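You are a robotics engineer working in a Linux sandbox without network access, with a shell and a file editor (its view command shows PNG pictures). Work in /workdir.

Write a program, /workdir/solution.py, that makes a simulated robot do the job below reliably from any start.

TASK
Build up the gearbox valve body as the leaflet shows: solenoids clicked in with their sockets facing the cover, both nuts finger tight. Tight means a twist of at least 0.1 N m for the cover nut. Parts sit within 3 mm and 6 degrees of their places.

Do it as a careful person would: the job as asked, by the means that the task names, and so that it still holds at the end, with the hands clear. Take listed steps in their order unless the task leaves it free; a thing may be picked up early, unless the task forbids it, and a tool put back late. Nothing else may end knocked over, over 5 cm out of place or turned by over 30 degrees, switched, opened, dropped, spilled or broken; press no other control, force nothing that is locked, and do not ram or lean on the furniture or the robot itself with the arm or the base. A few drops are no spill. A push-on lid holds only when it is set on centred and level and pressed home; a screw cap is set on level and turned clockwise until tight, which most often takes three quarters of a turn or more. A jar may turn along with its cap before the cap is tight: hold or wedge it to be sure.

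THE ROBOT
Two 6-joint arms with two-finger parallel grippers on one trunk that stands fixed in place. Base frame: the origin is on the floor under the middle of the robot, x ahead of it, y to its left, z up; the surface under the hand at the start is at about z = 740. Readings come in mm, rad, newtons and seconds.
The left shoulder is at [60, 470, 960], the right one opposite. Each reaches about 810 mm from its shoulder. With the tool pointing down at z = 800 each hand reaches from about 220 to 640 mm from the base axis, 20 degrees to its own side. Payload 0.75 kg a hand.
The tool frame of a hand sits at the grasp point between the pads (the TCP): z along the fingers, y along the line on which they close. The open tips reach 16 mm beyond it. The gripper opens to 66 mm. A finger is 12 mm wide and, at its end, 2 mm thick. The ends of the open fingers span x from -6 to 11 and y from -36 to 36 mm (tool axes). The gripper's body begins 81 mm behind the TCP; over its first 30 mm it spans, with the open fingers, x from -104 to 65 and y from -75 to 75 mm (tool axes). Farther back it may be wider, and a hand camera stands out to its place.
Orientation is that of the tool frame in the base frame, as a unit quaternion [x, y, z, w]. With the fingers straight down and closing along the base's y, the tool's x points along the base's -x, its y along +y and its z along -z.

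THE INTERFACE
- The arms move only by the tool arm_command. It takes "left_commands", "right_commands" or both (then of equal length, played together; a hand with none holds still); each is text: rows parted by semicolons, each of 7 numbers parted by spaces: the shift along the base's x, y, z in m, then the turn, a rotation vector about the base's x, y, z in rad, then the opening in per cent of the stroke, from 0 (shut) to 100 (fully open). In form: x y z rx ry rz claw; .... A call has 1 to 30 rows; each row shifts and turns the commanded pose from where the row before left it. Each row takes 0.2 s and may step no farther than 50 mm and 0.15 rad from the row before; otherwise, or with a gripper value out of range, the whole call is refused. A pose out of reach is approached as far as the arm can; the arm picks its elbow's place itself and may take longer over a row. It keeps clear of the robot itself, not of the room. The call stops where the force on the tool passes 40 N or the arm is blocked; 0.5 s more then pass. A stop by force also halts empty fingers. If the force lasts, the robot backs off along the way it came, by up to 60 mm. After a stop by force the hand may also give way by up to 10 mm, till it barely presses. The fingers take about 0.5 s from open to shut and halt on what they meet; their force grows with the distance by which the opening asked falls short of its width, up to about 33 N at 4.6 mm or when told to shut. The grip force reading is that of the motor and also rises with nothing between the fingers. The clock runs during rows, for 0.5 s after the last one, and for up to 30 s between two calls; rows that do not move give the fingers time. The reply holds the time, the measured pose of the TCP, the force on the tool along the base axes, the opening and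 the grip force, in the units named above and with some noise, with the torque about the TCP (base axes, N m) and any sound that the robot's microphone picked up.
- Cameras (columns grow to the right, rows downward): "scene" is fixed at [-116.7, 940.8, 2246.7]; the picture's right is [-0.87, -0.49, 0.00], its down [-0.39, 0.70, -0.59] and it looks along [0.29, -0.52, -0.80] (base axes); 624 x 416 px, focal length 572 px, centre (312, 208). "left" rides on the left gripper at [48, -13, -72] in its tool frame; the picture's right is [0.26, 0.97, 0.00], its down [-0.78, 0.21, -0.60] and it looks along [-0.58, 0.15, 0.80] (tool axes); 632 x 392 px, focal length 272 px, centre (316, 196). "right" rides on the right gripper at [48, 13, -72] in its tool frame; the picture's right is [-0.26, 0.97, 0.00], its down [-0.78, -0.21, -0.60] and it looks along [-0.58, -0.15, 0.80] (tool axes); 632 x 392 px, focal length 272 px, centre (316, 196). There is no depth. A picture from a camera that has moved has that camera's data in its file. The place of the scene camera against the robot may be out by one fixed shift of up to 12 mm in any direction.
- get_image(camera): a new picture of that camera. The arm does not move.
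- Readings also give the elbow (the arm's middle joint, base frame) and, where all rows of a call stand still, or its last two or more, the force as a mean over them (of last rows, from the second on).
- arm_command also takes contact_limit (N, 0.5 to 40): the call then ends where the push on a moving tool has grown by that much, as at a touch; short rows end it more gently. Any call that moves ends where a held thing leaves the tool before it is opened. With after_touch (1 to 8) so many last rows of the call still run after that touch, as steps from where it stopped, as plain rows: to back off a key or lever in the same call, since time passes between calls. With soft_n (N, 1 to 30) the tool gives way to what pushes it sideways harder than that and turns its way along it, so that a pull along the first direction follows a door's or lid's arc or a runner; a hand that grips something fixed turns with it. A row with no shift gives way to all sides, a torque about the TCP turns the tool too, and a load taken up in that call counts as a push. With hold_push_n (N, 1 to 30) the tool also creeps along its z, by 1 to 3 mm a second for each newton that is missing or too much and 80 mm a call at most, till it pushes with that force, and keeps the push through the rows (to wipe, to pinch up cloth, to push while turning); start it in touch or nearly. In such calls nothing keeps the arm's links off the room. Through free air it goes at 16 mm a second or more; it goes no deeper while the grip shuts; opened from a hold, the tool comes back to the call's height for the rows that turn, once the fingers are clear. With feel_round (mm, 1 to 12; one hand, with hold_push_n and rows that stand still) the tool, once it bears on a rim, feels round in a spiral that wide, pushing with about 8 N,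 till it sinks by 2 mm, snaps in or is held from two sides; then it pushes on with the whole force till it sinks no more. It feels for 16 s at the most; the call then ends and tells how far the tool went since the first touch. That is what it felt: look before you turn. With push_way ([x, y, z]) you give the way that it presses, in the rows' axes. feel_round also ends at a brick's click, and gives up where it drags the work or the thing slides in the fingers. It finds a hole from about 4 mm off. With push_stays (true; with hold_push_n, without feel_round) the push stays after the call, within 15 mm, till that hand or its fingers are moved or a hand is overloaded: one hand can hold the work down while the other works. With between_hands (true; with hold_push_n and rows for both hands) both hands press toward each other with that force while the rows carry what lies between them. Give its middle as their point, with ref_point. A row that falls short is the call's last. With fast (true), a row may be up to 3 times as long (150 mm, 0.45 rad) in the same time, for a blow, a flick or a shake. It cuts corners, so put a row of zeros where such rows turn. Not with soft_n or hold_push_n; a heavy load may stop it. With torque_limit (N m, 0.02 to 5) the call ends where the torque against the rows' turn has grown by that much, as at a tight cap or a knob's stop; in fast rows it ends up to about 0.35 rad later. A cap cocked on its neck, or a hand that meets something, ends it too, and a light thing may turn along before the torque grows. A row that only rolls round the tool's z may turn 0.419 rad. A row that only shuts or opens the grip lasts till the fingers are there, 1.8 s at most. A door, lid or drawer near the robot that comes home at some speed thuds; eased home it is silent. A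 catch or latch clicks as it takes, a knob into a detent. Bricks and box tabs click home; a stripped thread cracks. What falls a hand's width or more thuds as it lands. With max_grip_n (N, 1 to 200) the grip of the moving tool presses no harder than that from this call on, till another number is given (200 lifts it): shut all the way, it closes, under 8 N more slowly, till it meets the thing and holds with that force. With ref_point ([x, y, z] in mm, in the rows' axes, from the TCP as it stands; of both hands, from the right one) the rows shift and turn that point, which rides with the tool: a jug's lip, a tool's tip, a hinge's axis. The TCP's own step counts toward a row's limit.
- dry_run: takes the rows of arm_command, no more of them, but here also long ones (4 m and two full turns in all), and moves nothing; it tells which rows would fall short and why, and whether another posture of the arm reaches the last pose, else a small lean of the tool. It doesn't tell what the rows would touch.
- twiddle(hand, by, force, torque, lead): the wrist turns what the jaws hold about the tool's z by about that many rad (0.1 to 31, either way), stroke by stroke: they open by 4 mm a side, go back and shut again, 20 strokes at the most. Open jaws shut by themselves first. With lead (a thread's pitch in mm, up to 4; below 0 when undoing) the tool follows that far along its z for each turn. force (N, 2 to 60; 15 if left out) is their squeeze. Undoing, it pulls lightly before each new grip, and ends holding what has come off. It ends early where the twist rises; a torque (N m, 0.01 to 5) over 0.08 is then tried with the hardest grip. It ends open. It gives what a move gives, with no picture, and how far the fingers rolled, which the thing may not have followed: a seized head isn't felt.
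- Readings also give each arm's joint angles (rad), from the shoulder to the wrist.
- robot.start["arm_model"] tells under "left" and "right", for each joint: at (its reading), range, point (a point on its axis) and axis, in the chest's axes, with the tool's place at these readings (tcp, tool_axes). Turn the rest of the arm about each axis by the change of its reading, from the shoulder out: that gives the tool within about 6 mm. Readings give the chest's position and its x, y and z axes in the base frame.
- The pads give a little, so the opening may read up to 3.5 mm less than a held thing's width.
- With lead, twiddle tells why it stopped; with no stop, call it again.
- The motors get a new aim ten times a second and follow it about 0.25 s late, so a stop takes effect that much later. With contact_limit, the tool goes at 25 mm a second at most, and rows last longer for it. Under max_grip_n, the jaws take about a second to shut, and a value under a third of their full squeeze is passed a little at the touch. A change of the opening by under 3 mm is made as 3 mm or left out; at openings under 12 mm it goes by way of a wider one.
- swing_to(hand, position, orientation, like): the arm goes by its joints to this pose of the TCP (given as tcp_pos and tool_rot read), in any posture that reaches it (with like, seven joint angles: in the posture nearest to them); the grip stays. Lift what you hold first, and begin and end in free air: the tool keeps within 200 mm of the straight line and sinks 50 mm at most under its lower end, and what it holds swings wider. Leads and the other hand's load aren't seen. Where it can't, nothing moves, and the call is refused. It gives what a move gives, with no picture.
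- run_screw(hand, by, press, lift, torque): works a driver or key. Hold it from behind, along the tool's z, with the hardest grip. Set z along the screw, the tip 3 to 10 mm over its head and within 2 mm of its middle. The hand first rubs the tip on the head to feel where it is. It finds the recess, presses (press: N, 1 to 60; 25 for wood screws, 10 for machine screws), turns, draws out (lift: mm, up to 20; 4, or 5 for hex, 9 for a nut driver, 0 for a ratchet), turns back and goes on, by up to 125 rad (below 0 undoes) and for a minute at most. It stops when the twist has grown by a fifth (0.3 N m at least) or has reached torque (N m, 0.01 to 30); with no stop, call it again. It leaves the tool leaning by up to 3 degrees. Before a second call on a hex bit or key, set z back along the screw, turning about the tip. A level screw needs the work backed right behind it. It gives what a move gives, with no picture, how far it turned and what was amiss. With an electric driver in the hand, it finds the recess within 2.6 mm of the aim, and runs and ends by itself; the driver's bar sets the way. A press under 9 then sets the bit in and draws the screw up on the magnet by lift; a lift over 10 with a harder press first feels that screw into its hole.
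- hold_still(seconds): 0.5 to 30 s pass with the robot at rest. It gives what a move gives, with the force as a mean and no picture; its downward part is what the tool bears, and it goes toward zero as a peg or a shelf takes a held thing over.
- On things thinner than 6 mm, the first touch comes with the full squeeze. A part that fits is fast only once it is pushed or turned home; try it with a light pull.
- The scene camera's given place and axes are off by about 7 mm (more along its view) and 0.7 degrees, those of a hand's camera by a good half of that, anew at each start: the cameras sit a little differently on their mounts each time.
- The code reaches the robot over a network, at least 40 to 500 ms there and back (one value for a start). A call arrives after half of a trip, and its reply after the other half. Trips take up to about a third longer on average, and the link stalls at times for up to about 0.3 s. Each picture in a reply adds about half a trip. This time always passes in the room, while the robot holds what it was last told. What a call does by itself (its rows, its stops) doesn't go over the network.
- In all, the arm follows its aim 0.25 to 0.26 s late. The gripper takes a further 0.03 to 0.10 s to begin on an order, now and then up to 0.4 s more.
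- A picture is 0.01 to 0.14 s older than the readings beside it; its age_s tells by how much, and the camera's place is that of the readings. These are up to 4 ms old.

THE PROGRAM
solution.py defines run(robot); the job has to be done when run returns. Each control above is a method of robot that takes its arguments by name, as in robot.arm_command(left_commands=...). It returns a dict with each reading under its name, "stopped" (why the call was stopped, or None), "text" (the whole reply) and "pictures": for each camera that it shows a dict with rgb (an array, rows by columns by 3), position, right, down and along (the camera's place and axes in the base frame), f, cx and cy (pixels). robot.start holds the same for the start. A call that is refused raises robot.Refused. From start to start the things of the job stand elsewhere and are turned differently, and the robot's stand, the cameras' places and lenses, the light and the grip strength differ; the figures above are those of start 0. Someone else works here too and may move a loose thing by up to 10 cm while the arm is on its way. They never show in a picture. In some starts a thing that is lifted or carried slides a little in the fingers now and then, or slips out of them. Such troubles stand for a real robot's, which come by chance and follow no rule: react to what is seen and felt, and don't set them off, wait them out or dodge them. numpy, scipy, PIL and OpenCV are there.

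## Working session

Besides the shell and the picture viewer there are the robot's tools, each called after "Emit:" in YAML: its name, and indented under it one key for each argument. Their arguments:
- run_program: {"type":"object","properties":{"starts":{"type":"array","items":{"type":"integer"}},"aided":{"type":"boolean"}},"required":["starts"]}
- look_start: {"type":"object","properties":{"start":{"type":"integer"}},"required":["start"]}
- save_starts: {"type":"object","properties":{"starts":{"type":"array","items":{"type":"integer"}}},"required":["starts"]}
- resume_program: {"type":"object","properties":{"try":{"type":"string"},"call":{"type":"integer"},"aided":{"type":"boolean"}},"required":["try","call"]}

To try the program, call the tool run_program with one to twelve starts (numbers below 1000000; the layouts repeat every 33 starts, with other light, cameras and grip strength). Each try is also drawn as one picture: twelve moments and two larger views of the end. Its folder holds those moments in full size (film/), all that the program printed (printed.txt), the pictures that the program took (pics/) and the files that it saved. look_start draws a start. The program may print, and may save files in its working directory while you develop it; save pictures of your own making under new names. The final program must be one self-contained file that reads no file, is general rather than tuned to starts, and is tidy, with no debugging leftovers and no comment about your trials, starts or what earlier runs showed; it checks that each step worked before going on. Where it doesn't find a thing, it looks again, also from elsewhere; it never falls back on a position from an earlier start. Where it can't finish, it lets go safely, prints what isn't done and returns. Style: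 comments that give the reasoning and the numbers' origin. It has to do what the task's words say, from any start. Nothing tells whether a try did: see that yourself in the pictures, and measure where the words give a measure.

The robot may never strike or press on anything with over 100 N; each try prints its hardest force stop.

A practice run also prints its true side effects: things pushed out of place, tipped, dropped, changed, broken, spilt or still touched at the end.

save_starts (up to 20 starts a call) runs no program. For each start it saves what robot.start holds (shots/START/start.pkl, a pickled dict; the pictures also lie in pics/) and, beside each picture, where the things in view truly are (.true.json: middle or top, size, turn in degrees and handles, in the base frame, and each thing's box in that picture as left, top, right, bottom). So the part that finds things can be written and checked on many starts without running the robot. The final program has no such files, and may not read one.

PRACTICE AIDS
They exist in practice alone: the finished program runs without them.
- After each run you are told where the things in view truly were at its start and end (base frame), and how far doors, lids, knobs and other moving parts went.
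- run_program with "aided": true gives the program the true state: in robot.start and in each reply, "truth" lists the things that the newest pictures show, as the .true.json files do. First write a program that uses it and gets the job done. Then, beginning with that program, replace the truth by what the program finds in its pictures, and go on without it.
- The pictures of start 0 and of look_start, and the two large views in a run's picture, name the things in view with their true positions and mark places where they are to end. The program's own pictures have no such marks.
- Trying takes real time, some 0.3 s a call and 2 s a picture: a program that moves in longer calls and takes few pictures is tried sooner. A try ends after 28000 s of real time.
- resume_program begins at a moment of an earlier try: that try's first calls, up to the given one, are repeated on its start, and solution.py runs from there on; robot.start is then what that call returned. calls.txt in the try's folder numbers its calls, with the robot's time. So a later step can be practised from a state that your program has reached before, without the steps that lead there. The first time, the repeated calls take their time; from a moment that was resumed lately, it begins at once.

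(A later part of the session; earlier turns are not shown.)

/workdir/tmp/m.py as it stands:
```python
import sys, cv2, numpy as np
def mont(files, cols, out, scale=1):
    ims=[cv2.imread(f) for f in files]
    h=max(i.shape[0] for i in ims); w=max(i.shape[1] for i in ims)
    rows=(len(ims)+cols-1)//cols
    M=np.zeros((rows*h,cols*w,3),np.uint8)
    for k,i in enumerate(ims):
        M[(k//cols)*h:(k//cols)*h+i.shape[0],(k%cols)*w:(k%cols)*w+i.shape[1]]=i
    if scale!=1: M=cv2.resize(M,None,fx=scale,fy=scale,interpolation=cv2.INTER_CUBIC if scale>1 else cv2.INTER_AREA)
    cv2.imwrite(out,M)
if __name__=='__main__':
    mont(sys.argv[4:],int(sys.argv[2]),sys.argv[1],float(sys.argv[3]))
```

View /workdir/tmp/a.png

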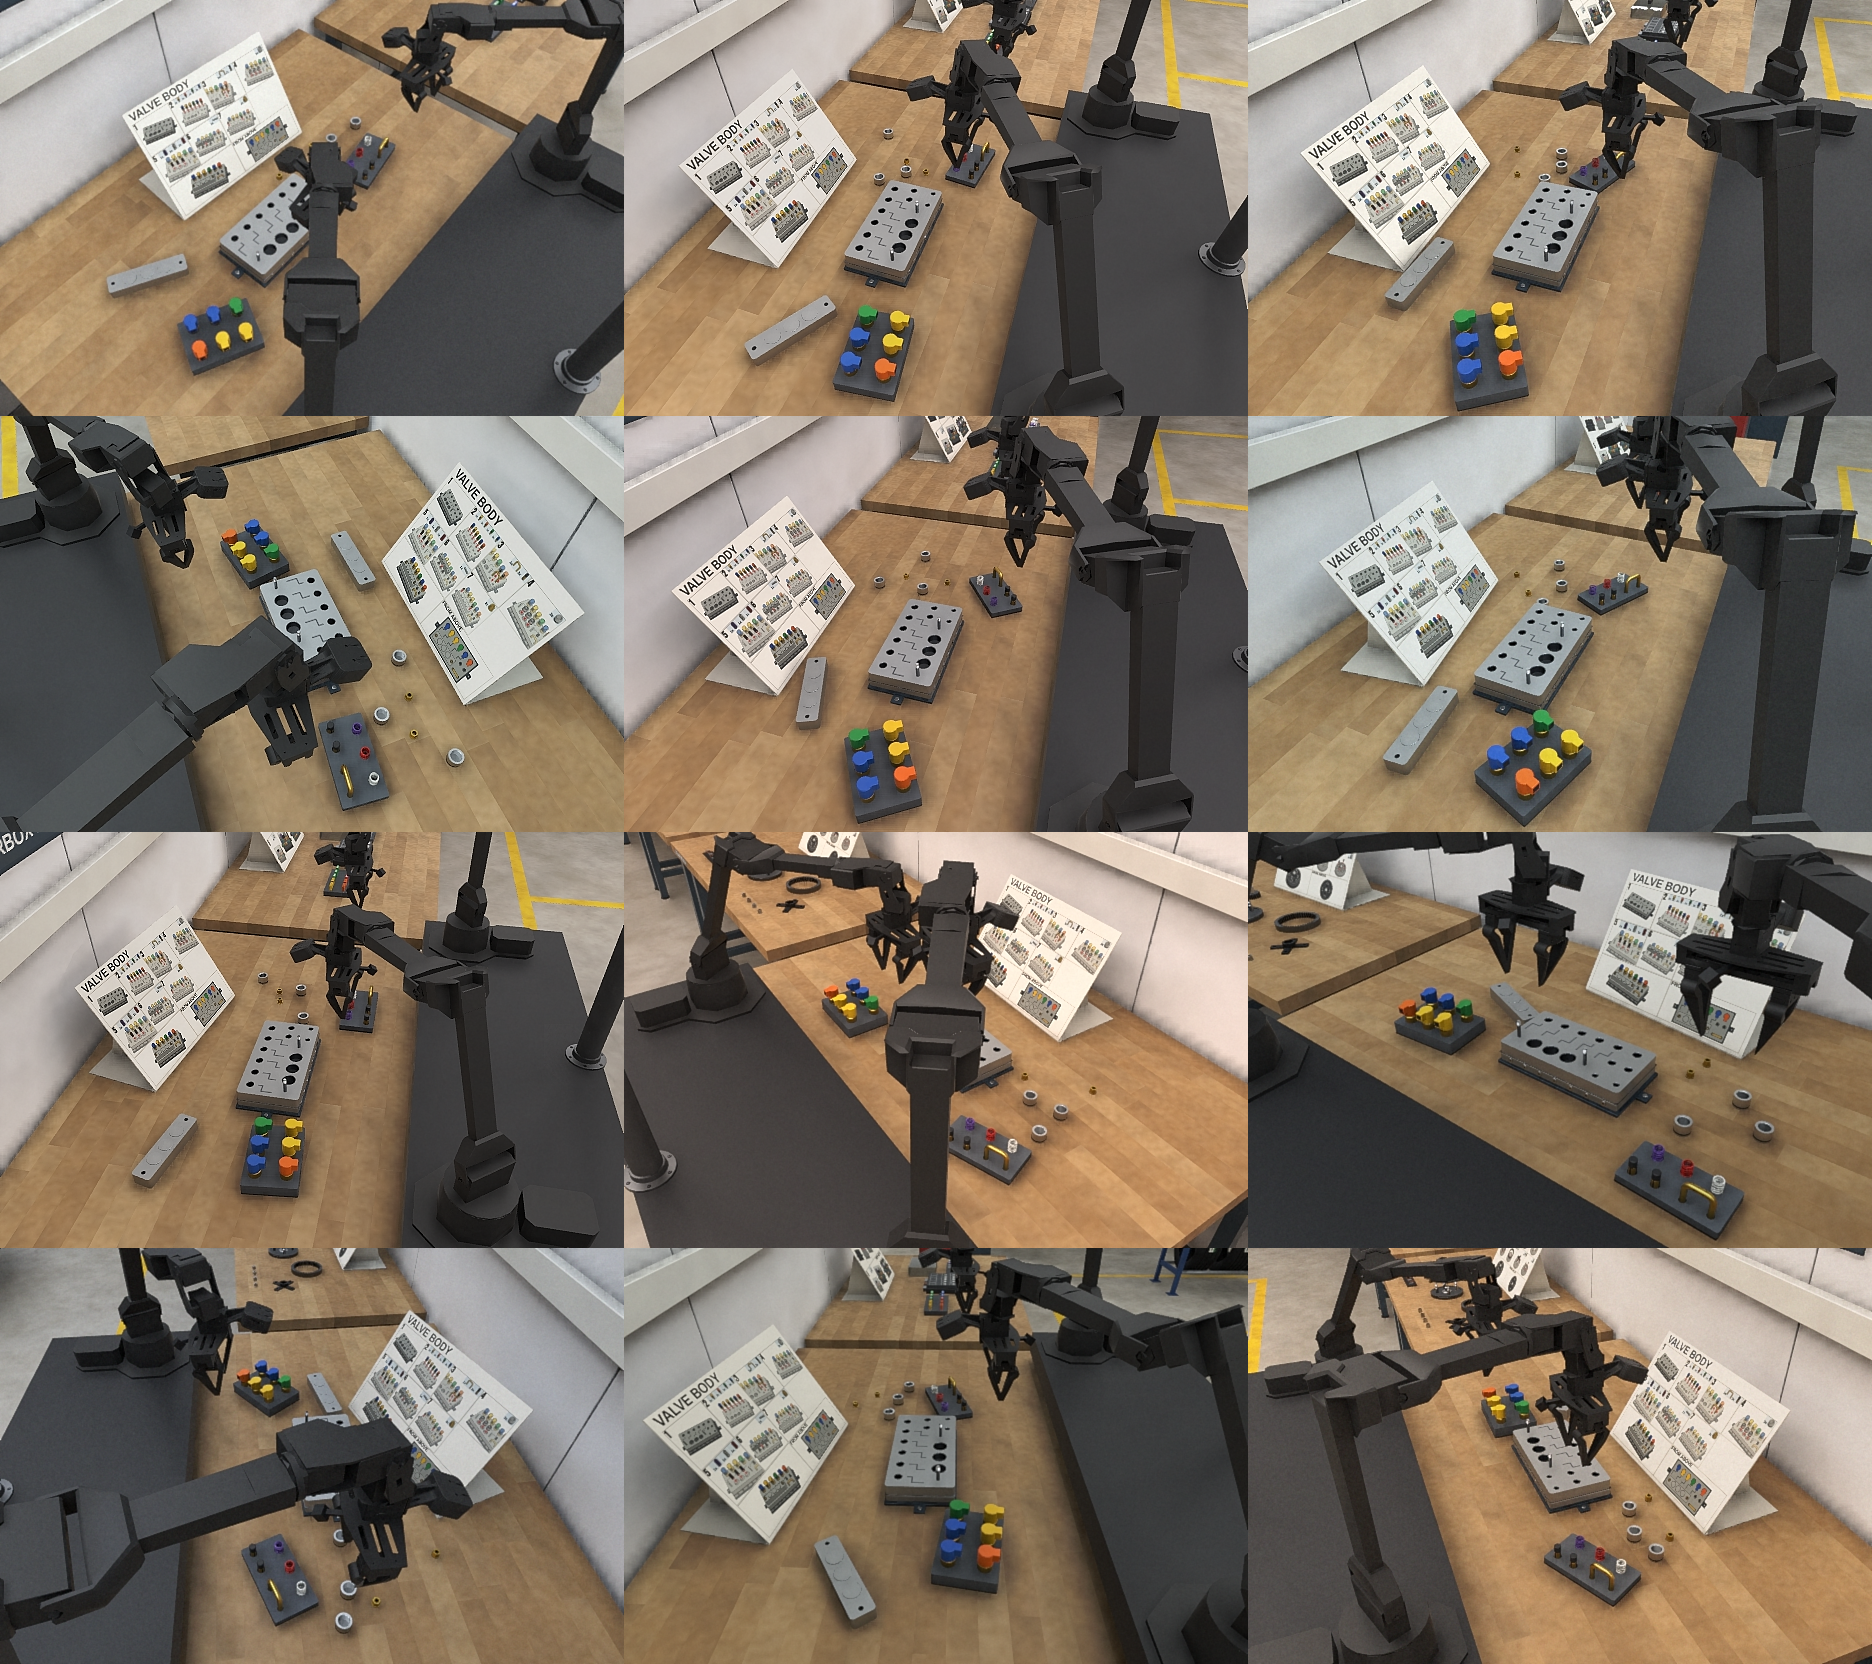

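View /workdir/tmp/b.png

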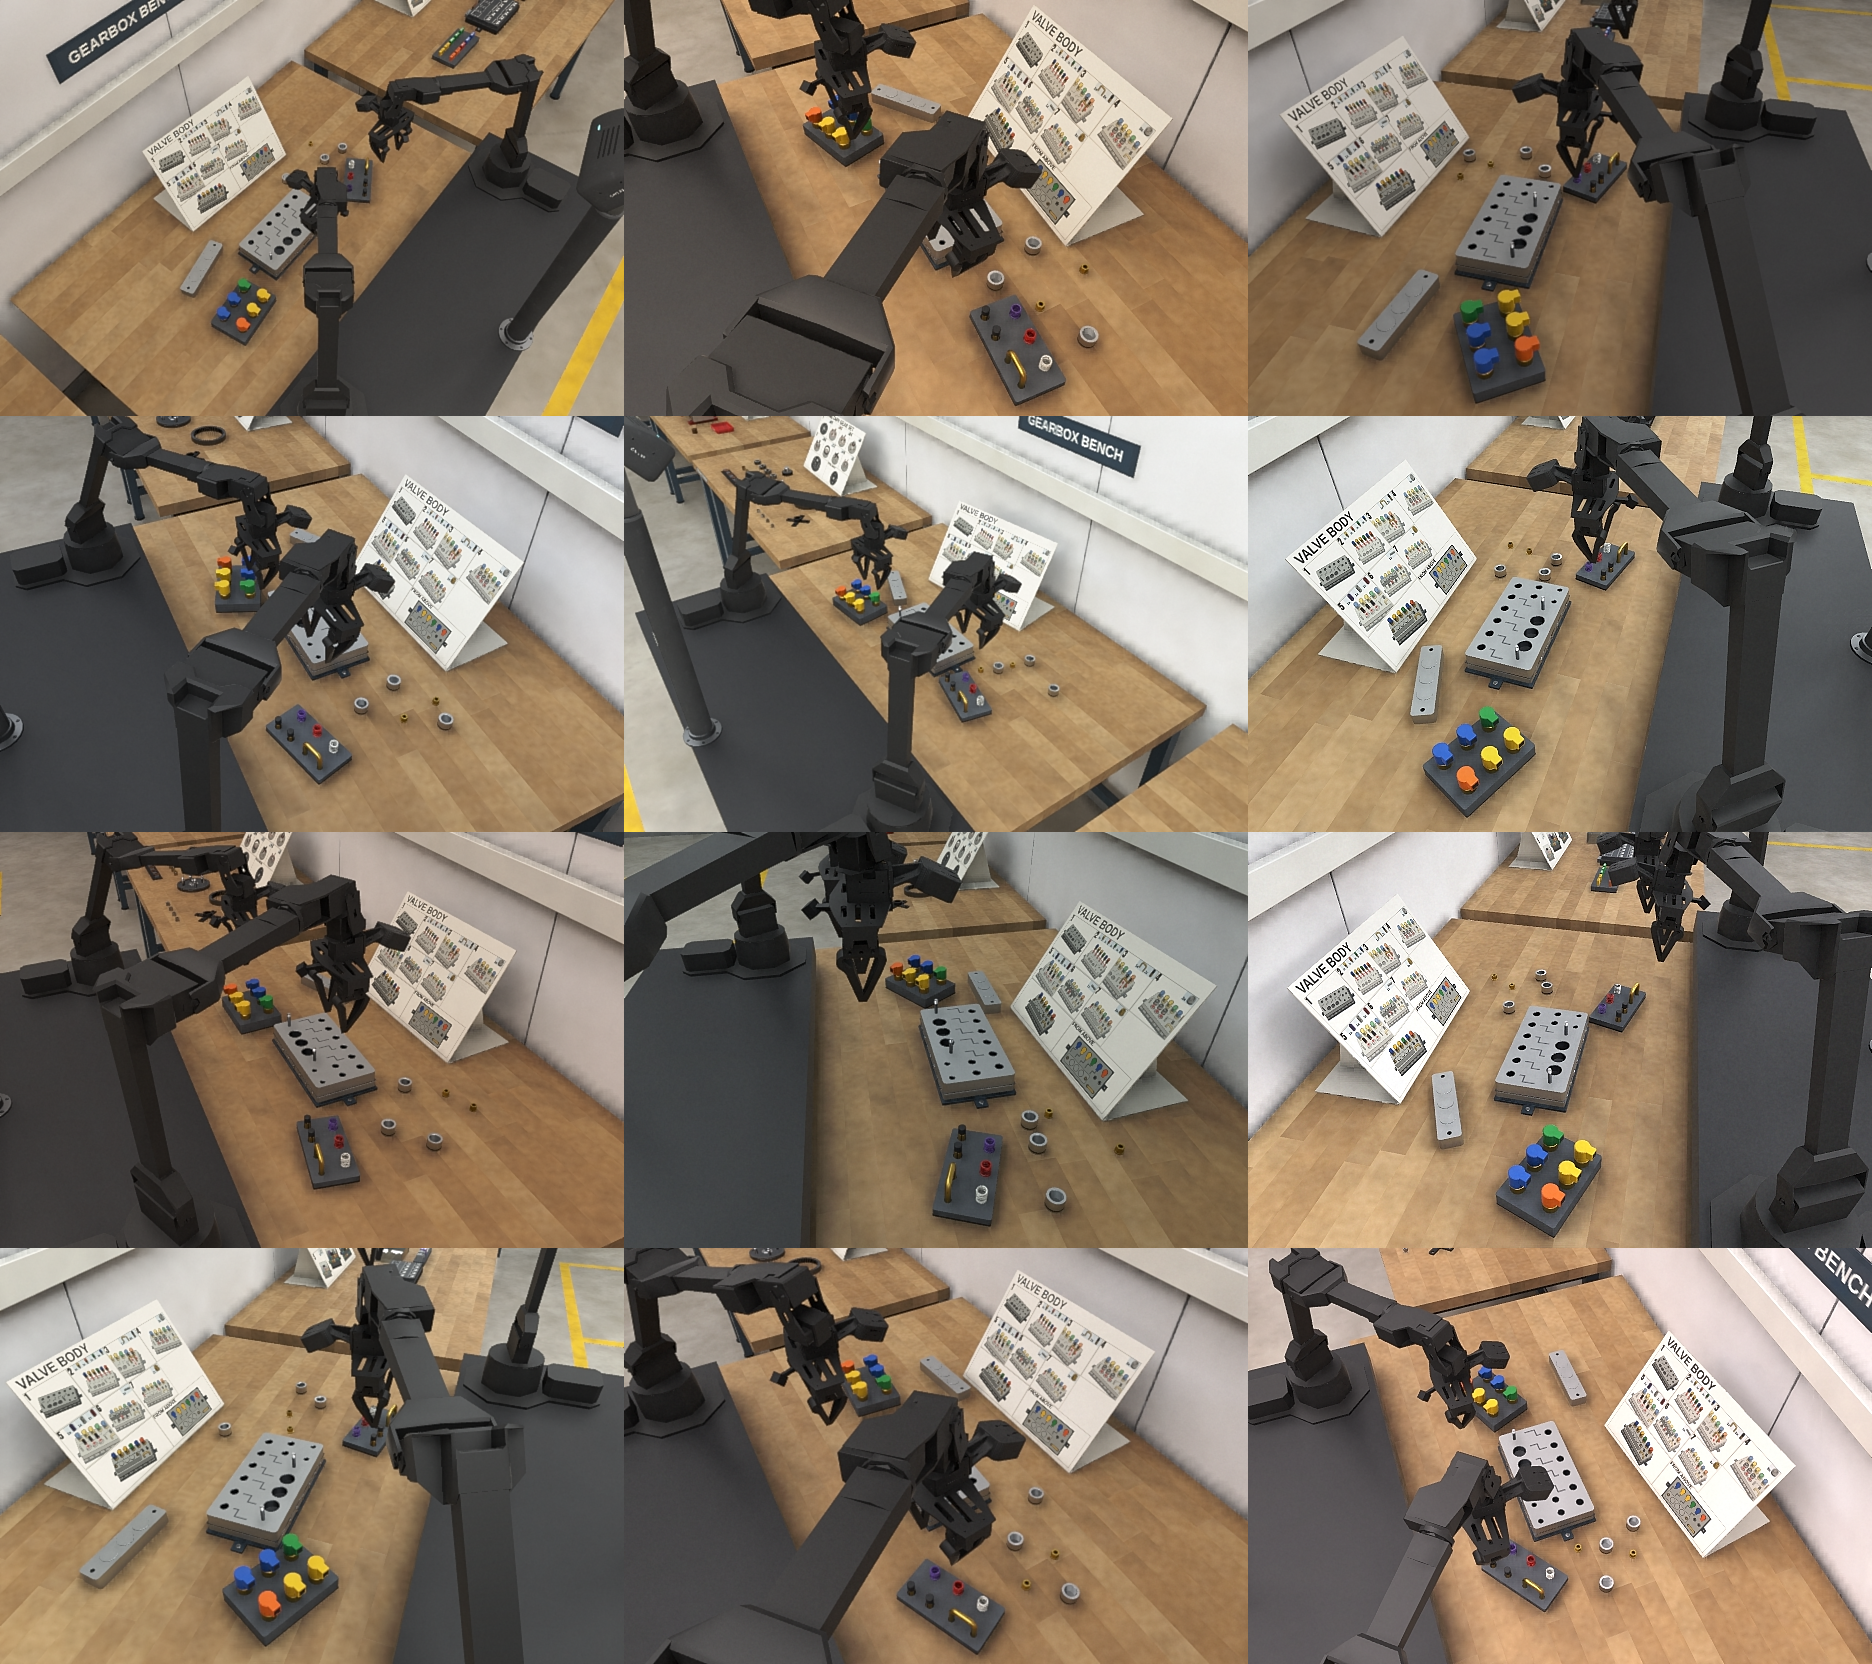

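```bash
cd /workdir; cat > tmp/g.py <<'E'
import numpy as np, pickle, json
def load(s): return pickle.load(open(f'/workdir/shots/{s}/start.pkl','rb'))
def ray(p,u,v):
    d=np.array(p['along'])+np.array(p['right'])*(u-p['cx'])/p['f']+np.array(p['down'])*(v-p['cy'])/p['f']
    return d/np.linalg.norm(d)
def hit(p,u,v,z):
    d=ray(p,u,v); o=np.array(p['position']); return o+d*(z-o[2])/d[2]
def proj(p,X):
    d=np.asarray(X,float)-np.array(p['position'])
    return np.stack([p['cx']+p['f']*(d@np.array(p['right']))/(d@np.array(p['along'])),p['cy']+p['f']*(d@np.array(p['down']))/(d@np.array(p['along']))],-1)
def truth(s):
    th={}
    for c in ('scene','left','right'):
        for t in json.load(open(f'/workdir/shots/{s}/pics/000_{c}.true.json'))['things']:
            th[(t['name'],tuple(t['centre']))]=t
    return list(th.values())
E
python3 - <<'E'
import sys; sys.path.insert(0,'tmp')
from g import *
d=load(0); p=d['pictures']['scene']
A=hit(p,184,233,740);B=hit(p,266,154,740);print(A,B,np.linalg.norm(A-B))
for z in (900,950,980,1000,1020):
    print(z,hit(p,131,158,z),hit(p,229,83,z))
for uv in [(246.5,242),(254,232.5),(261.5,223),(268.7,214),(276,204.5),(282.5,196),(275.5,246.5),(282,237),(289,228),(291.5,207),(297,199.5),(268,255),(295,219)]:
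    print(uv,hit(p,*uv,790).round(0))
for s in range(33):
    T=truth(s)
    import collections
    g=collections.defaultdict(list)
    for t in T: g[t['name']].append(t)
    f=lambda n:np.mean([t['centre'][:2] for t in g[n]],0).round().astype(int).tolist()
    print(s,'sol',f('shift solenoid'),g['shift solenoid'][0]['yaw'],'cov',f('accumulator cover'),g['accumulator cover'][0]['yaw'],'spr',f('coil spring'),g['coil spring'][0]['yaw'],'pis',[[int(a) for a in t['centre'][:2]] for t in g['accumulator piston']],[ (t['centre'],t['size']) for t in g['cover nut']])
E
```

```text
[735.75607553 253.76159204 740.        ] [ 687.08686076 -158.73592688  740.        ] 415.3587552731543
900 [961.78629276 179.55623052 900.        ] [ 891.19036395 -260.47414215  900.        ]
950 [921.74447599 207.81953228 950.        ] [ 853.76961828 -215.87348342  950.        ]
980 [897.71938593 224.77751333 980.        ] [ 831.31717088 -189.11308818  980.        ]
1000 [ 881.70265923  236.08283404 1000.        ] [ 816.34887261 -171.27282469 1000.        ]
1020 [ 865.68593252  247.38815474 1020.        ] [ 801.38057434 -153.4325612  1020.        ]
(246.5, 242) [522. 210. 790.]
(254, 232.5) [521. 170. 790.]
(261.5, 223) [520. 128. 790.]
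(268.7, 214) [519.  88. 790.]
(276, 204.5) [518.  45. 790.]
(282.5, 196) [518.   5. 790.]
(275.5, 246.5) [437. 181. 790.]
(282, 237) [437. 142. 790.]
(289, 228) [436. 103. 790.]
(291.5, 207) [470.  29. 790.]
(297, 199.5) [470.  -5. 790.]
(268, 255) [441. 217. 790.]
(295, 219) [437.  64. 790.]
0 sol [414, 409] -59.0 cov [609, 335] -104.0 spr [381, -180] -59.0 pis [[607, -87], [589, -137], [580, -229]] []
1 sol [416, 348] -53.0 cov [636, 365] -77.0 spr [385, -164] -61.0 pis [[514, -132], [620, -99], [571, -254]] []
2 sol [492, 372] -83.0 cov [696, 295] -101.0 spr [407, -168] -68.0 pis [[496, -208], [539, -104], [581, -313]] []
3 sol [469, 373] -127.0 cov [617, 391] -97.0 spr [396, -149] -68.0 pis [[646, -98], [556, -108], [501, -317]] []
4 sol [441, 374] -90.0 cov [647, 368] -69.0 spr [405, -158] -113.0 pis [[568, -94], [511, -208], [634, -309]] []
5 sol [447, 318] -83.0 cov [582, 398] -87.0 spr [430, -189] -101.0 pis [[518, -137], [571, -236], [641, -291]] []
6 sol [372, 362] -83.0 cov [548, 426] -100.0 spr [387, -187] -86.0 pis [[560, -111], [634, -118], [523, -323]] []
7 sol [421, 274] -119.0 cov [669, 131] -80.0 spr [402, -297] -65.0 pis [[514, -257], [572, -229], [701, -271]] []
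8 sol [441, 388] -107.0 cov [657, 326] -98.0 spr [399, -255] -126.0 pis [[567, -92], [576, -226], [537, -159]] [([504.0, -233.0, 746.0], [17.0, 17.0, 13.0])]
9 sol [404, 372] -117.0 cov [643, 373] -119.0 spr [491, -237] -81.0 pis [[609, -117], [585, -234], [573, -329]] []
10 sol [409, 387] -83.0 cov [593, 395] -122.0 spr [420, -241] -96.0 pis [[558, -140], [615, -86], [676, -293]] []
11 sol [482, 403] -57.0 cov [701, 269] -93.0 spr [474, -209] -112.0 pis [[579, -110], [558, -179], [579, -241]] []
12 sol [442, 240] -79.0 cov [673, 136] -89.0 spr [493, -330] -96.0 pis [[653, -161], [558, -269], [653, -398]] []
13 sol [456, 400] -57.0 cov [677, 269] -68.0 spr [386, -176] -56.0 pis [[565, -151], [694, -146], [610, -314]] []
14 sol [374, 331] -108.0 cov [597, 334] -84.0 spr [453, -242] -118.0 pis [[572, -104], [564, -202], [615, -299]] []
15 sol [441, 356] -84.0 cov [676, 371] -103.0 spr [360, -199] -90.0 pis [[481, -129], [514, -260], [639, -302]] []
16 sol [353, 342] -90.0 cov [633, 260] -97.0 spr [380, -211] -70.0 pis [[528, -164], [473, -254], [553, -233]] []
17 sol [425, 394] -85.0 cov [593, 325] -113.0 spr [362, -216] -92.0 pis [[458, -164], [582, -219], [524, -279]] []
18 sol [362, 378] -53.0 cov [527, 346] -79.0 spr [375, -194] -70.0 pis [[488, -132], [481, -250], [461, -311]] []
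19 sol [390, 241] -98.0 cov [613, 314] -57.0 spr [468, -286] -72.0 pis [[602, -217], [586, -296], [562, -371]] []
20 sol [448, 251] -92.0 cov [639, 278] -128.0 spr [459, -334] -62.0 pis [[580, -220], [554, -294], [569, -358]] []
21 sol [421, 353] -83.0 cov [614, 324] -76.0 spr [462, -217] -59.0 pis [[628, -88], [578, -232], [560, -309]] []
22 sol [395, 370] -73.0 cov [579, 412] -56.0 spr [490, -261] -95.0 pis [[607, -102], [502, -136], [581, -302]] []
23 sol [428, 261] -56.0 cov [619, 236] -98.0 spr [385, -267] -107.0 pis [[486, -244], [690, -263], [554, -312]] []
24 sol [374, 305] -113.0 cov [654, 389] -60.0 spr [361, -205] -75.0 pis [[578, -151], [480, -178], [621, -289]] []
25 sol [396, 363] -82.0 cov [559, 389] -111.0 spr [469, -180] -103.0 pis [[593, -140], [692, -167], [663, -300]] []
26 sol [444, 406] -115.0 cov [622, 276] -67.0 spr [397, -229] -104.0 pis [[513, -131], [627, -110], [504, -202]] []
27 sol [407, 260] -88.0 cov [654, 295] -68.0 spr [408, -295] -102.0 pis [[626, -183], [525, -287], [588, -360]] []
28 sol [449, 392] -56.0 cov [614, 332] -90.0 spr [453, -242] -113.0 pis [[566, -142], [560, -198], [545, -311]] []
29 sol [406, 388] -109.0 cov [651, 269] -62.0 spr [384, -163] -105.0 pis [[632, -87], [559, -195], [590, -253]] []
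30 sol [377, 198] -118.0 cov [689, 200] -97.0 spr [367, -306] -100.0 pis [[685, -179], [504, -368], [578, -419]] []
31 sol [494, 404] -95.0 cov [694, 347] -85.0 spr [399, -203] -66.0 pis [[548, -168], [653, -99], [566, -304]] []
32 sol [443, 360] -67.0 cov [663, 368] -90.0 spr [395, -111] -55.0 pis [[644, -100], [565, -129], [529, -212]] []
```

```bash
cd /workdir; cat > solution.py <<'E'
import numpy as np, pickle, time
from scipy.spatial.transform import Rotation as Rot
from PIL import Image
DOWN=np.diag([-1.,1.,-1.])
class A:
    def __init__(s,robot):
        s.r=robot; s.last=robot.start; s.log=[]
    def pose(s,h): return np.array(s.last[h+'_tcp_pos']),Rot.from_quat(s.last[h+'_tool_rot']).as_matrix()
    def move(s,h,p,R,o=100,still=1,**k):
        p0,R0=s.pose(h)
        d=(np.array(p)-p0)/1000; w=Rot.from_matrix(R@R0.T).as_rotvec()
        n=max(1,int(np.ceil(max(np.linalg.norm(d)/.04,np.linalg.norm(w)/.14))))
        rows=[' '.join('%.5f'%v for v in [*(d/n),*(w/n),o])]*n+['0 0 0 0 0 0 %g'%o]*still
        t=time.time()
        s.last=s.r.arm_command(**{h+'_commands':';'.join(rows)},**k)
        p1,R1=s.pose(h)
        print('move',h,np.round(p,1),'err',(p1-p).round(1),np.degrees(Rot.from_matrix(R1@R.T).as_rotvec()).round(2),s.last['stopped'],s.last['t'],s.last[h+'_wrist_force'],list(s.last.get('pictures',{})),round(time.time()-t,2))
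    def pic(s,c):
        t=time.time()
        r=s.r.get_image(camera=c); s.log.append((c,r,{k:v for k,v in s.last.items() if k!='pictures'})); print('pic',len(s.log)-1,round(time.time()-t,2)); return r
def run(robot):
    a=A(robot)
    def look(h,target,dist,pitch,yaw=-0.12):
        R=Rot.from_euler('z',yaw).as_matrix()@Rot.from_euler('y',-np.radians(pitch)).as_matrix()@DOWN
        sg=-1 if h=='left' else 1
        cam=np.array([48,13*sg,-72.]); d=np.array([-0.33,-0.09*sg,0.94]); d/=np.linalg.norm(d)
        a.move(h,np.array(target)-R@(cam+d*dist),R); return a.pic(h)
    C=np.array([785,39,870.]); ex=np.array([-0.118,-0.993,0]); up=np.array([0.49*.993,-0.49*.118,0.872])
    a.move('right',[330,-350,1000],DOWN)
    print(a.last['text'])
    r=look('left',C,330,35)
    print(r['text'],r.keys())
    for v in (70,-10,-95):
        for u in ((-150,-50,50,150) if v!=-10 else (150,50,-50,-150)):
            if u<100: look('left',C+ex*u+up*v,135,40)
    a.move('left',[400,300,1000],DOWN)
    for v in (70,-10,-95):
        look('right',C+ex*150+up*v,135,40)
    a.move('right',[330,-350,1000],DOWN)
    a.pic('scene')
    pickle.dump(a.log,open('log.pkl','wb'))
E
```

```text
(no output)
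```

Emit:
run_program:
  starts: [0]

```text
start 0: the program ran to its end; ended at 25 s after 30 calls; force stops 0; side effects: none; picture: runs/004_start0/film.png
truly, at the start (base frame, mm): accumulator piston middle [607.0, -87.0, 752.0], turned -97.0 degrees; coil spring middle [381.0, -180.0, 762.0], turned -59.0 degrees; accumulator piston middle [589.0, -137.0, 752.0], turned -99.0 degrees; coil spring middle [408.0, -223.0, 762.0], turned -59.0 degrees; accumulator piston middle [580.0, -229.0, 752.0], turned -61.0 degrees; coil spring middle [355.0, -137.0, 762.0], turned -59.0 degrees; oil screen middle [305.0, -151.0, 766.0], turned -59.0 degrees; oil screen middle [326.0, -185.0, 766.0], turned -59.0 degrees; feed pipe middle [361.0, -242.0, 772.0], turned -59.0 degrees; accumulator cover middle [609.0, 335.0, 755.0], turned -104.0 degrees; shift solenoid middle [415.0, 468.0, 781.0], turned -59.0 degrees; shift solenoid middle [442.0, 425.0, 781.0], turned -59.0 degrees; shift solenoid middle [468.0, 383.0, 781.0], turned -59.0 degrees; shift solenoid middle [361.0, 435.0, 781.0], turned -59.0 degrees; shift solenoid middle [387.0, 392.0, 781.0], turned -59.0 degrees; shift solenoid middle [413.0, 349.0, 781.0], turned -59.0 degrees
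truly, at the end (base frame, mm): accumulator piston middle [607.0, -87.0, 752.0], turned -97.0 degrees; coil spring middle [381.0, -180.0, 762.0], turned -59.0 degrees; accumulator piston middle [589.0, -137.0, 752.0], turned -99.0 degrees; coil spring middle [408.0, -223.0, 762.0], turned -59.0 degrees; accumulator piston middle [580.0, -229.0, 752.0], turned -61.0 degrees; coil spring middle [355.0, -137.0, 762.0], turned -59.0 degrees; oil screen middle [305.0, -151.0, 766.0], turned -59.0 degrees; oil screen middle [326.0, -185.0, 766.0], turned -59.0 degrees; feed pipe middle [361.0, -242.0, 772.0], turned -59.0 degrees; accumulator cover middle [609.0, 335.0, 755.0], turned -104.0 degrees; shift solenoid middle [415.0, 468.0, 781.0], turned -59.0 degrees; shift solenoid middle [442.0, 425.0, 781.0], turned -59.0 degrees; shift solenoid middle [468.0, 383.0, 781.0], turned -59.0 degrees; shift solenoid middle [361.0, 435.0, 781.0], turned -59.0 degrees; shift solenoid middle [387.0, 392.0, 781.0], turned -59.0 degrees; shift solenoid middle [413.0, 349.0, 781.0], turned -59.0 degrees
nt: [-0.09, -0.1, 0.02]
left_opening: 66.0
left_gripper_force: 0.0
left_joint angles: [0.913, 0.314, 0.0, 1.314, 0.002, 1.529, 0.908]
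left_elbow: [150.9, 351.9, 1226.9]
right_tcp_pos: [330.6, -350.0, 1000.7]
right_tool_rot: [0.0, 1.0, 0.0, -0.006]
right_wrist_force: [3.8, 2.4, 1.3]
right_moment: [-0.12, 0.08, 0.01]
right_opening: 66.0
right_gripper_force: 0.0
right_joint angles: [0.415, -0.18, 0.0, 1.969, 0.005, 1.363, 0.414]
right_elbow: [65.0, -468.0, 1265.9]
right joints allow a turn about the tool's z of: [2.618, -3.316]
chest position: [0.0, -0.0, 960.0]
chest axes: [[1.0, 0.0, 0.0], [0.0, 1.0, 0.0], [0.0, 0.0, 1.0]]
move left [ 597.9   44.7 1030.1] err [-62.6  16.7  -1.9] [-0.05  8.02  0.92] None 4.0 [-1.9, 1.4, 0.8] [] 1.05
pic 0 0.63
taken dict_keys(['stopped', 'text', 'taken', 'pictures'])
move left [804.5 188.7 975.3] err [-253.1 -116.2   45.3] [ 0.88 12.61  1.14] None 5.1 [-1.5, 1.8, 1.9] [] 0.52
pic 1 0.51
move left [792.7  89.4 975.3] err [-239.9  -18.4   42.8] [ 0.91 12.49  1.04] None 6.0 [-2.2, 1.7, 0.6] [] 0.43
pic 2 0.35
move left [780.9  -9.9 975.3] err [-228.    80.8   42.3] [ 0.91 12.49  1.04] None 6.9 [-1.7, 2.2, -0.2] [] 0.44
pic 3 0.33
move left [742.   -5.3 905.5] err [-186.1   75.1  107.4] [ 0.94 12.27  0.93] None 7.8 [-0.5, 0.7, 1.2] [] 0.52
pic 4 0.37
move left [753.8  94.  905.5] err [-190.8  -21.1  103.9] [ 0.71 11.67  1.11] None 8.7 [-0.8, 2.7, 0.6] [] 0.46
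pic 5 0.36
move left [765.6 193.3 905.5] err [-124.9  -69.4   62.6] [0.53 7.28 0.92] None 10.0 [-1.5, 0.1, 0.6] [] 0.71
pic 6 0.36
move left [724.2 198.2 831.4] err [-4.4  0.9 -1.6] [-0.23  0.68 -0.42] None 12.0 [-8.5, 3.2, 1.7] [] 0.98
pic 7 0.4
move left [712.4  98.9 831.4] err [ 3.4 60.8  3.2] [-0.44 -0.55 -0.72] None 13.1 [-2.2, 1.6, 1.2] [] 0.64
pic 8 0.4
move left [ 7.006e+02 -4.000e-01  8.314e+02] err [ 13.8 163.3  -5.2] [ 0.01 -0.06 -0.2 ] None 14.1 [2.7, -1.1, 0.6] [] 0.59
pic 9 0.36
move left [ 400  300 1000] err [ 4.4 -4.7  7.3] [-0.11 -0.34  0.23] None 17.1 [3.8, -2.3, 0.5] [] 1.72
move right [ 768.9 -110.9  975.3] err [-122.8  -67.     4.9] [ 1.14 10.73  2.15] None 19.8 [0.1, -0.3, 1.5] [] 1.77
pic 10 0.47
move right [ 730.  -106.3  905.5] err [-83.2 -68.8  66.3] [ 0.7  10.76  2.35] None 20.7 [-2.5, -1.4, 0.2] [] 0.47
pic 11 0.37
move right [ 688.6 -101.4  831.4] err [-29.9 -49.7  88. ] [0.29 7.33 1.57] None 21.8 [-1.8, -1.6, 0.9] [] 0.53
pic 12 0.36
move right [ 330 -350 1000] err [3.7 1.3 9.3] [ 0.11 -1.03 -0.46] None 25.1 [3.8, 0.8, 1.4] [] 1.57
pic 13 0.51
```

```bash
cd /workdir; ls runs/004_start0 runs/004_start0/pics | head -60; head -20 runs/004_start0/printed.txt; cat runs/004_start0/calls.txt | head; python3 tmp/m.py tmp/a.png 3 1 $(ls runs/004_start0/pics/*.png | sed -n '4p;5p;10p;11p;12p;13p;14p;15p;16p')
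```

```text
runs/004_start0:
calls.txt
film
film.png
log.pkl
pics
printed.txt
solution.py

runs/004_start0/pics:
000_left.json
000_left.png
000_right.json
000_right.png
000_scene.json
000_scene.png
003_left.json
003_left.png
006_left.json
006_left.png
008_left.json
008_left.png
010_left.json
010_left.png
012_left.json
012_left.png
014_left.json
014_left.png
016_left.json
016_left.png
019_left.json
019_left.png
021_left.json
021_left.png
023_left.json
023_left.png
027_right.json
027_right.png
029_right.json
029_right.png
031_right.json
031_right.png
034_scene.json
034_scene.png
move right [ 330 -350 1000] err [0.6 0.  0.7] [0.   0.69 0.  ] None 2.0 [3.8, 2.4, 1.3] [] 1.03
t: 2.0
left_tcp_pos: [332.7, 117.4, 1009.8]
left_tool_rot: [0.002, 1.0, 0.005, -0.005]
left_wrist_force: [-0.3, 1.7, 0.0]
left_moment: [-0.09, -0.1, 0.02]
left_opening: 66.0
left_gripper_force: 0.0
left_joint angles: [0.913, 0.314, 0.0, 1.314, 0.002, 1.529, 0.908]
left_elbow: [150.9, 351.9, 1226.9]
right_tcp_pos: [330.6, -350.0, 1000.7]
right_tool_rot: [0.0, 1.0, 0.0, -0.006]
right_wrist_force: [3.8, 2.4, 1.3]
right_moment: [-0.12, 0.08, 0.01]
right_opening: 66.0
right_gripper_force: 0.0
right_joint angles: [0.415, -0.18, 0.0, 1.969, 0.005, 1.363, 0.414]
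right_elbow: [65.0, -468.0, 1265.9]
right joints allow a turn about the tool's z of: [2.618, -3.316]
chest position: [0.0, -0.0, 960.0]
1 2.0 s arm_command
2 4.0 s arm_command
3 4.2 s get_image
4 5.1 s arm_command
5 5.2 s get_image
6 6.0 s arm_command
7 6.1 s get_image
8 6.9 s arm_command
9 7.0 s get_image
10 7.8 s arm_command
```

View /workdir/tmp/a.png

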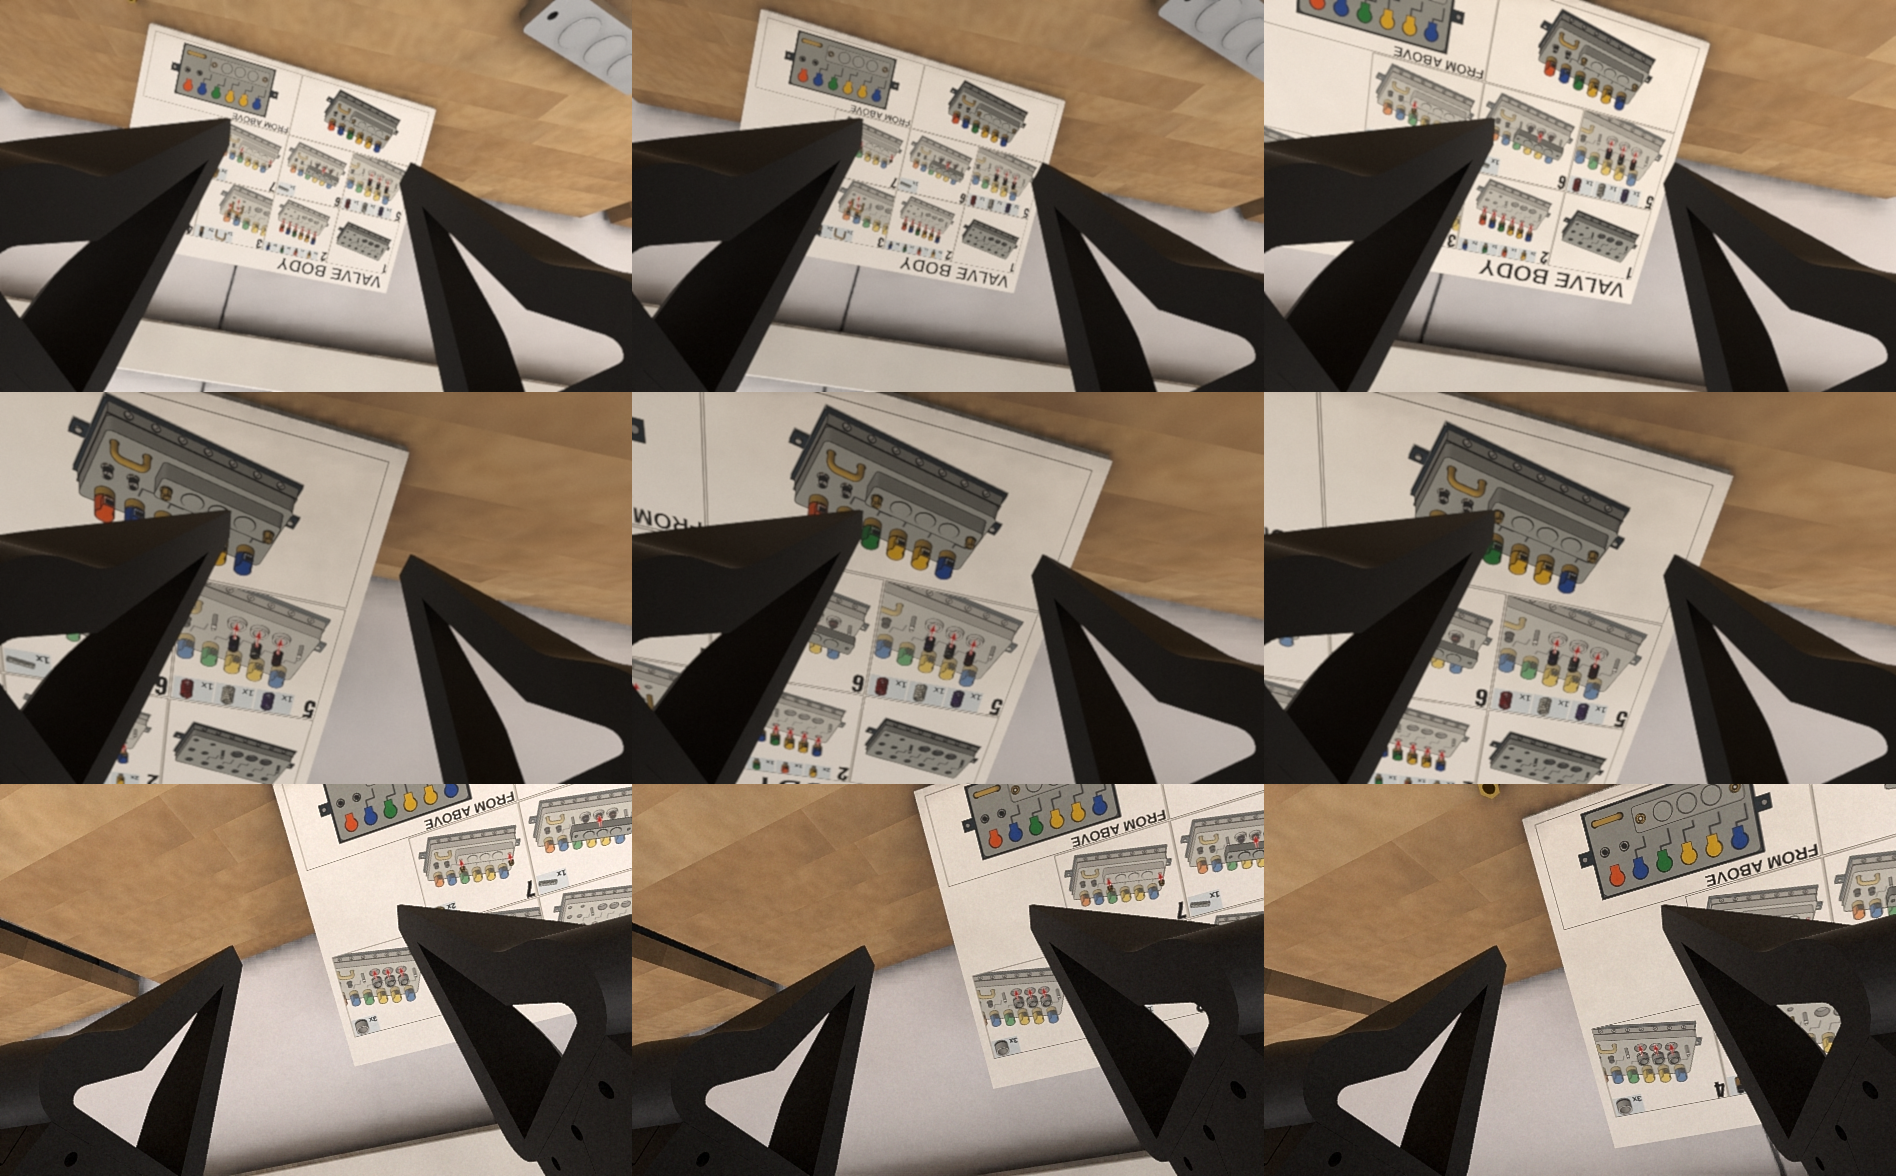

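```bash
cd /workdir; cat > tmp/ex.py <<'E'
import numpy as np, pickle, time
from scipy.spatial.transform import Rotation as Rot
from scipy.optimize import minimize
np.set_printoptions(suppress=True,linewidth=200)
DOWN=np.diag([-1.,1.,-1.])
SH={'left':np.array([60,470,960.]),'right':np.array([60,-470,960.])}
CAM={'left':np.array([48,-13,-72.]),'right':np.array([48,13,-72.])}
AL={'left':np.array([-.58,.15,.80]),'right':np.array([-.58,-.15,.80])}
def tool(az,tilt,roll=0):
    return Rot.from_euler('ZY',[az,-tilt],degrees=True).as_matrix()@DOWN@Rot.from_euler('z',roll,degrees=True).as_matrix()
def azim(h,p): return np.degrees(np.arctan2(p[1]-SH[h][1],p[0]-SH[h][0]))
class A:
    def __init__(s,robot):
        s.r=robot; s.last=robot.start; s.log=[]; s.o={'left':100,'right':100}
    def pose(s,h): return np.array(s.last[h+'_tcp_pos']),Rot.from_quat(s.last[h+'_tool_rot']).as_matrix()
    def move(s,h,p,R,o=None,still=1,step=.04,**k):
        if o is None: o=s.o[h]
        s.o[h]=o
        p0,R0=s.pose(h)
        d=(np.array(p)-p0)/1000; w=Rot.from_matrix(R@R0.T).as_rotvec()
        n=max(1,int(np.ceil(max(np.linalg.norm(d)/step,np.linalg.norm(w)/.14))))
        rows=[' '.join('%.5f'%v for v in [*(d/n),*(w/n),o])]*n+['0 0 0 0 0 0 %g'%o]*still
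        s.last=s.r.arm_command(**{h+'_commands':';'.join(rows)},**k)
        p1,R1=s.pose(h)
        print('move',h,np.round(p,1),'err',(p1-p).round(1),np.degrees(Rot.from_matrix(R1@R.T).as_rotvec()).round(2),s.last['stopped'],s.last['t'],s.last[h+'_wrist_force'])
    def pic(s,c,tag=''):
        r=s.r.get_image(camera=c); s.log.append((c,tag,r,{k:v for k,v in s.last.items() if k!='pictures'})); print('pic',len(s.log)-1,tag); return r
    def look(s,h,T,dist,tilt,roll=0,tag='',d=None):
        T=np.array(T,float); d=AL[h] if d is None else np.array(d)/np.linalg.norm(d)
        for dd in np.arange(dist,400,5.):
            R=tool(azim(h,T),tilt,roll)
            p=T-R@(CAM[h]+d*dd)
            if np.linalg.norm(p-R[:,2]*200-SH[h])<592: break
        print('dist',dd)
        s.move(h,p,R); return s.pic(h,tag)
    def save(s): pickle.dump(s.log,open('log.pkl','wb'))
E
cat tmp/ex.py > solution.py; cat >> solution.py <<'E'
def run(robot):
    a=A(robot)
    C=np.array([785,39,870.]); ex=np.array([-0.118,-0.993,0]); up=np.array([0.49*.993,-0.49*.118,0.872])
    a.move('right',[330,-350,1000],DOWN)
    a.move('left',[500,250,950],tool(-20,50))
    for u,v in [(-150,-15),(-50,-15),(-50,70)]:
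        a.look('left',C+ex*u+up*v,140,60,tag='leaf',d=[-.4,.1,.9])
    a.move('left',[500,250,950],tool(-20,30))
    # body
    B=np.array([480,105,790.])
    for T,dist,tilt,roll in [(B,260,10,0),(B,200,20,40),(B+[0,70,0],170,0,0),(B+[0,70,0],170,0,60),(B+[0,-70,0],190,30,0),(B+[0,0,-20],200,55,0),([414,409,800],220,0,0),([414,409,790],190,40,0),([414,409,790],190,20,80),([609,335,760],200,25,0)]:
        a.look('left',T,dist,tilt,roll,tag='b',d=[-.2,.05,.95])
    a.move('left',[330,350,1000],DOWN)
    a.move('right',[500,-250,950],tool(20,50))
    for u,v in [(150,70),(50,70),(50,-15),(100,-95)]:
        a.look('right',C+ex*u+up*v,140,60,tag='leaf',d=[-.4,-.1,.9])
    a.move('right',[500,-250,950],tool(20,30))
    for T,dist,tilt,roll in [([360,-185,770],190,0,0),([360,-185,770],160,45,0),([360,-185,770],160,25,60),([580,-190,750],150,25,0),([580,-190,750],150,50,0),(B+[0,-70,0],190,30,0),(B+[0,-70,0],190,50,0)]:
        a.look('right',T,dist,tilt,roll,tag='b',d=[-.2,-.05,.95])
    a.move('right',[330,-350,1000],DOWN)
    a.pic('scene')
    a.save()
E
```

```text
(no output)
```

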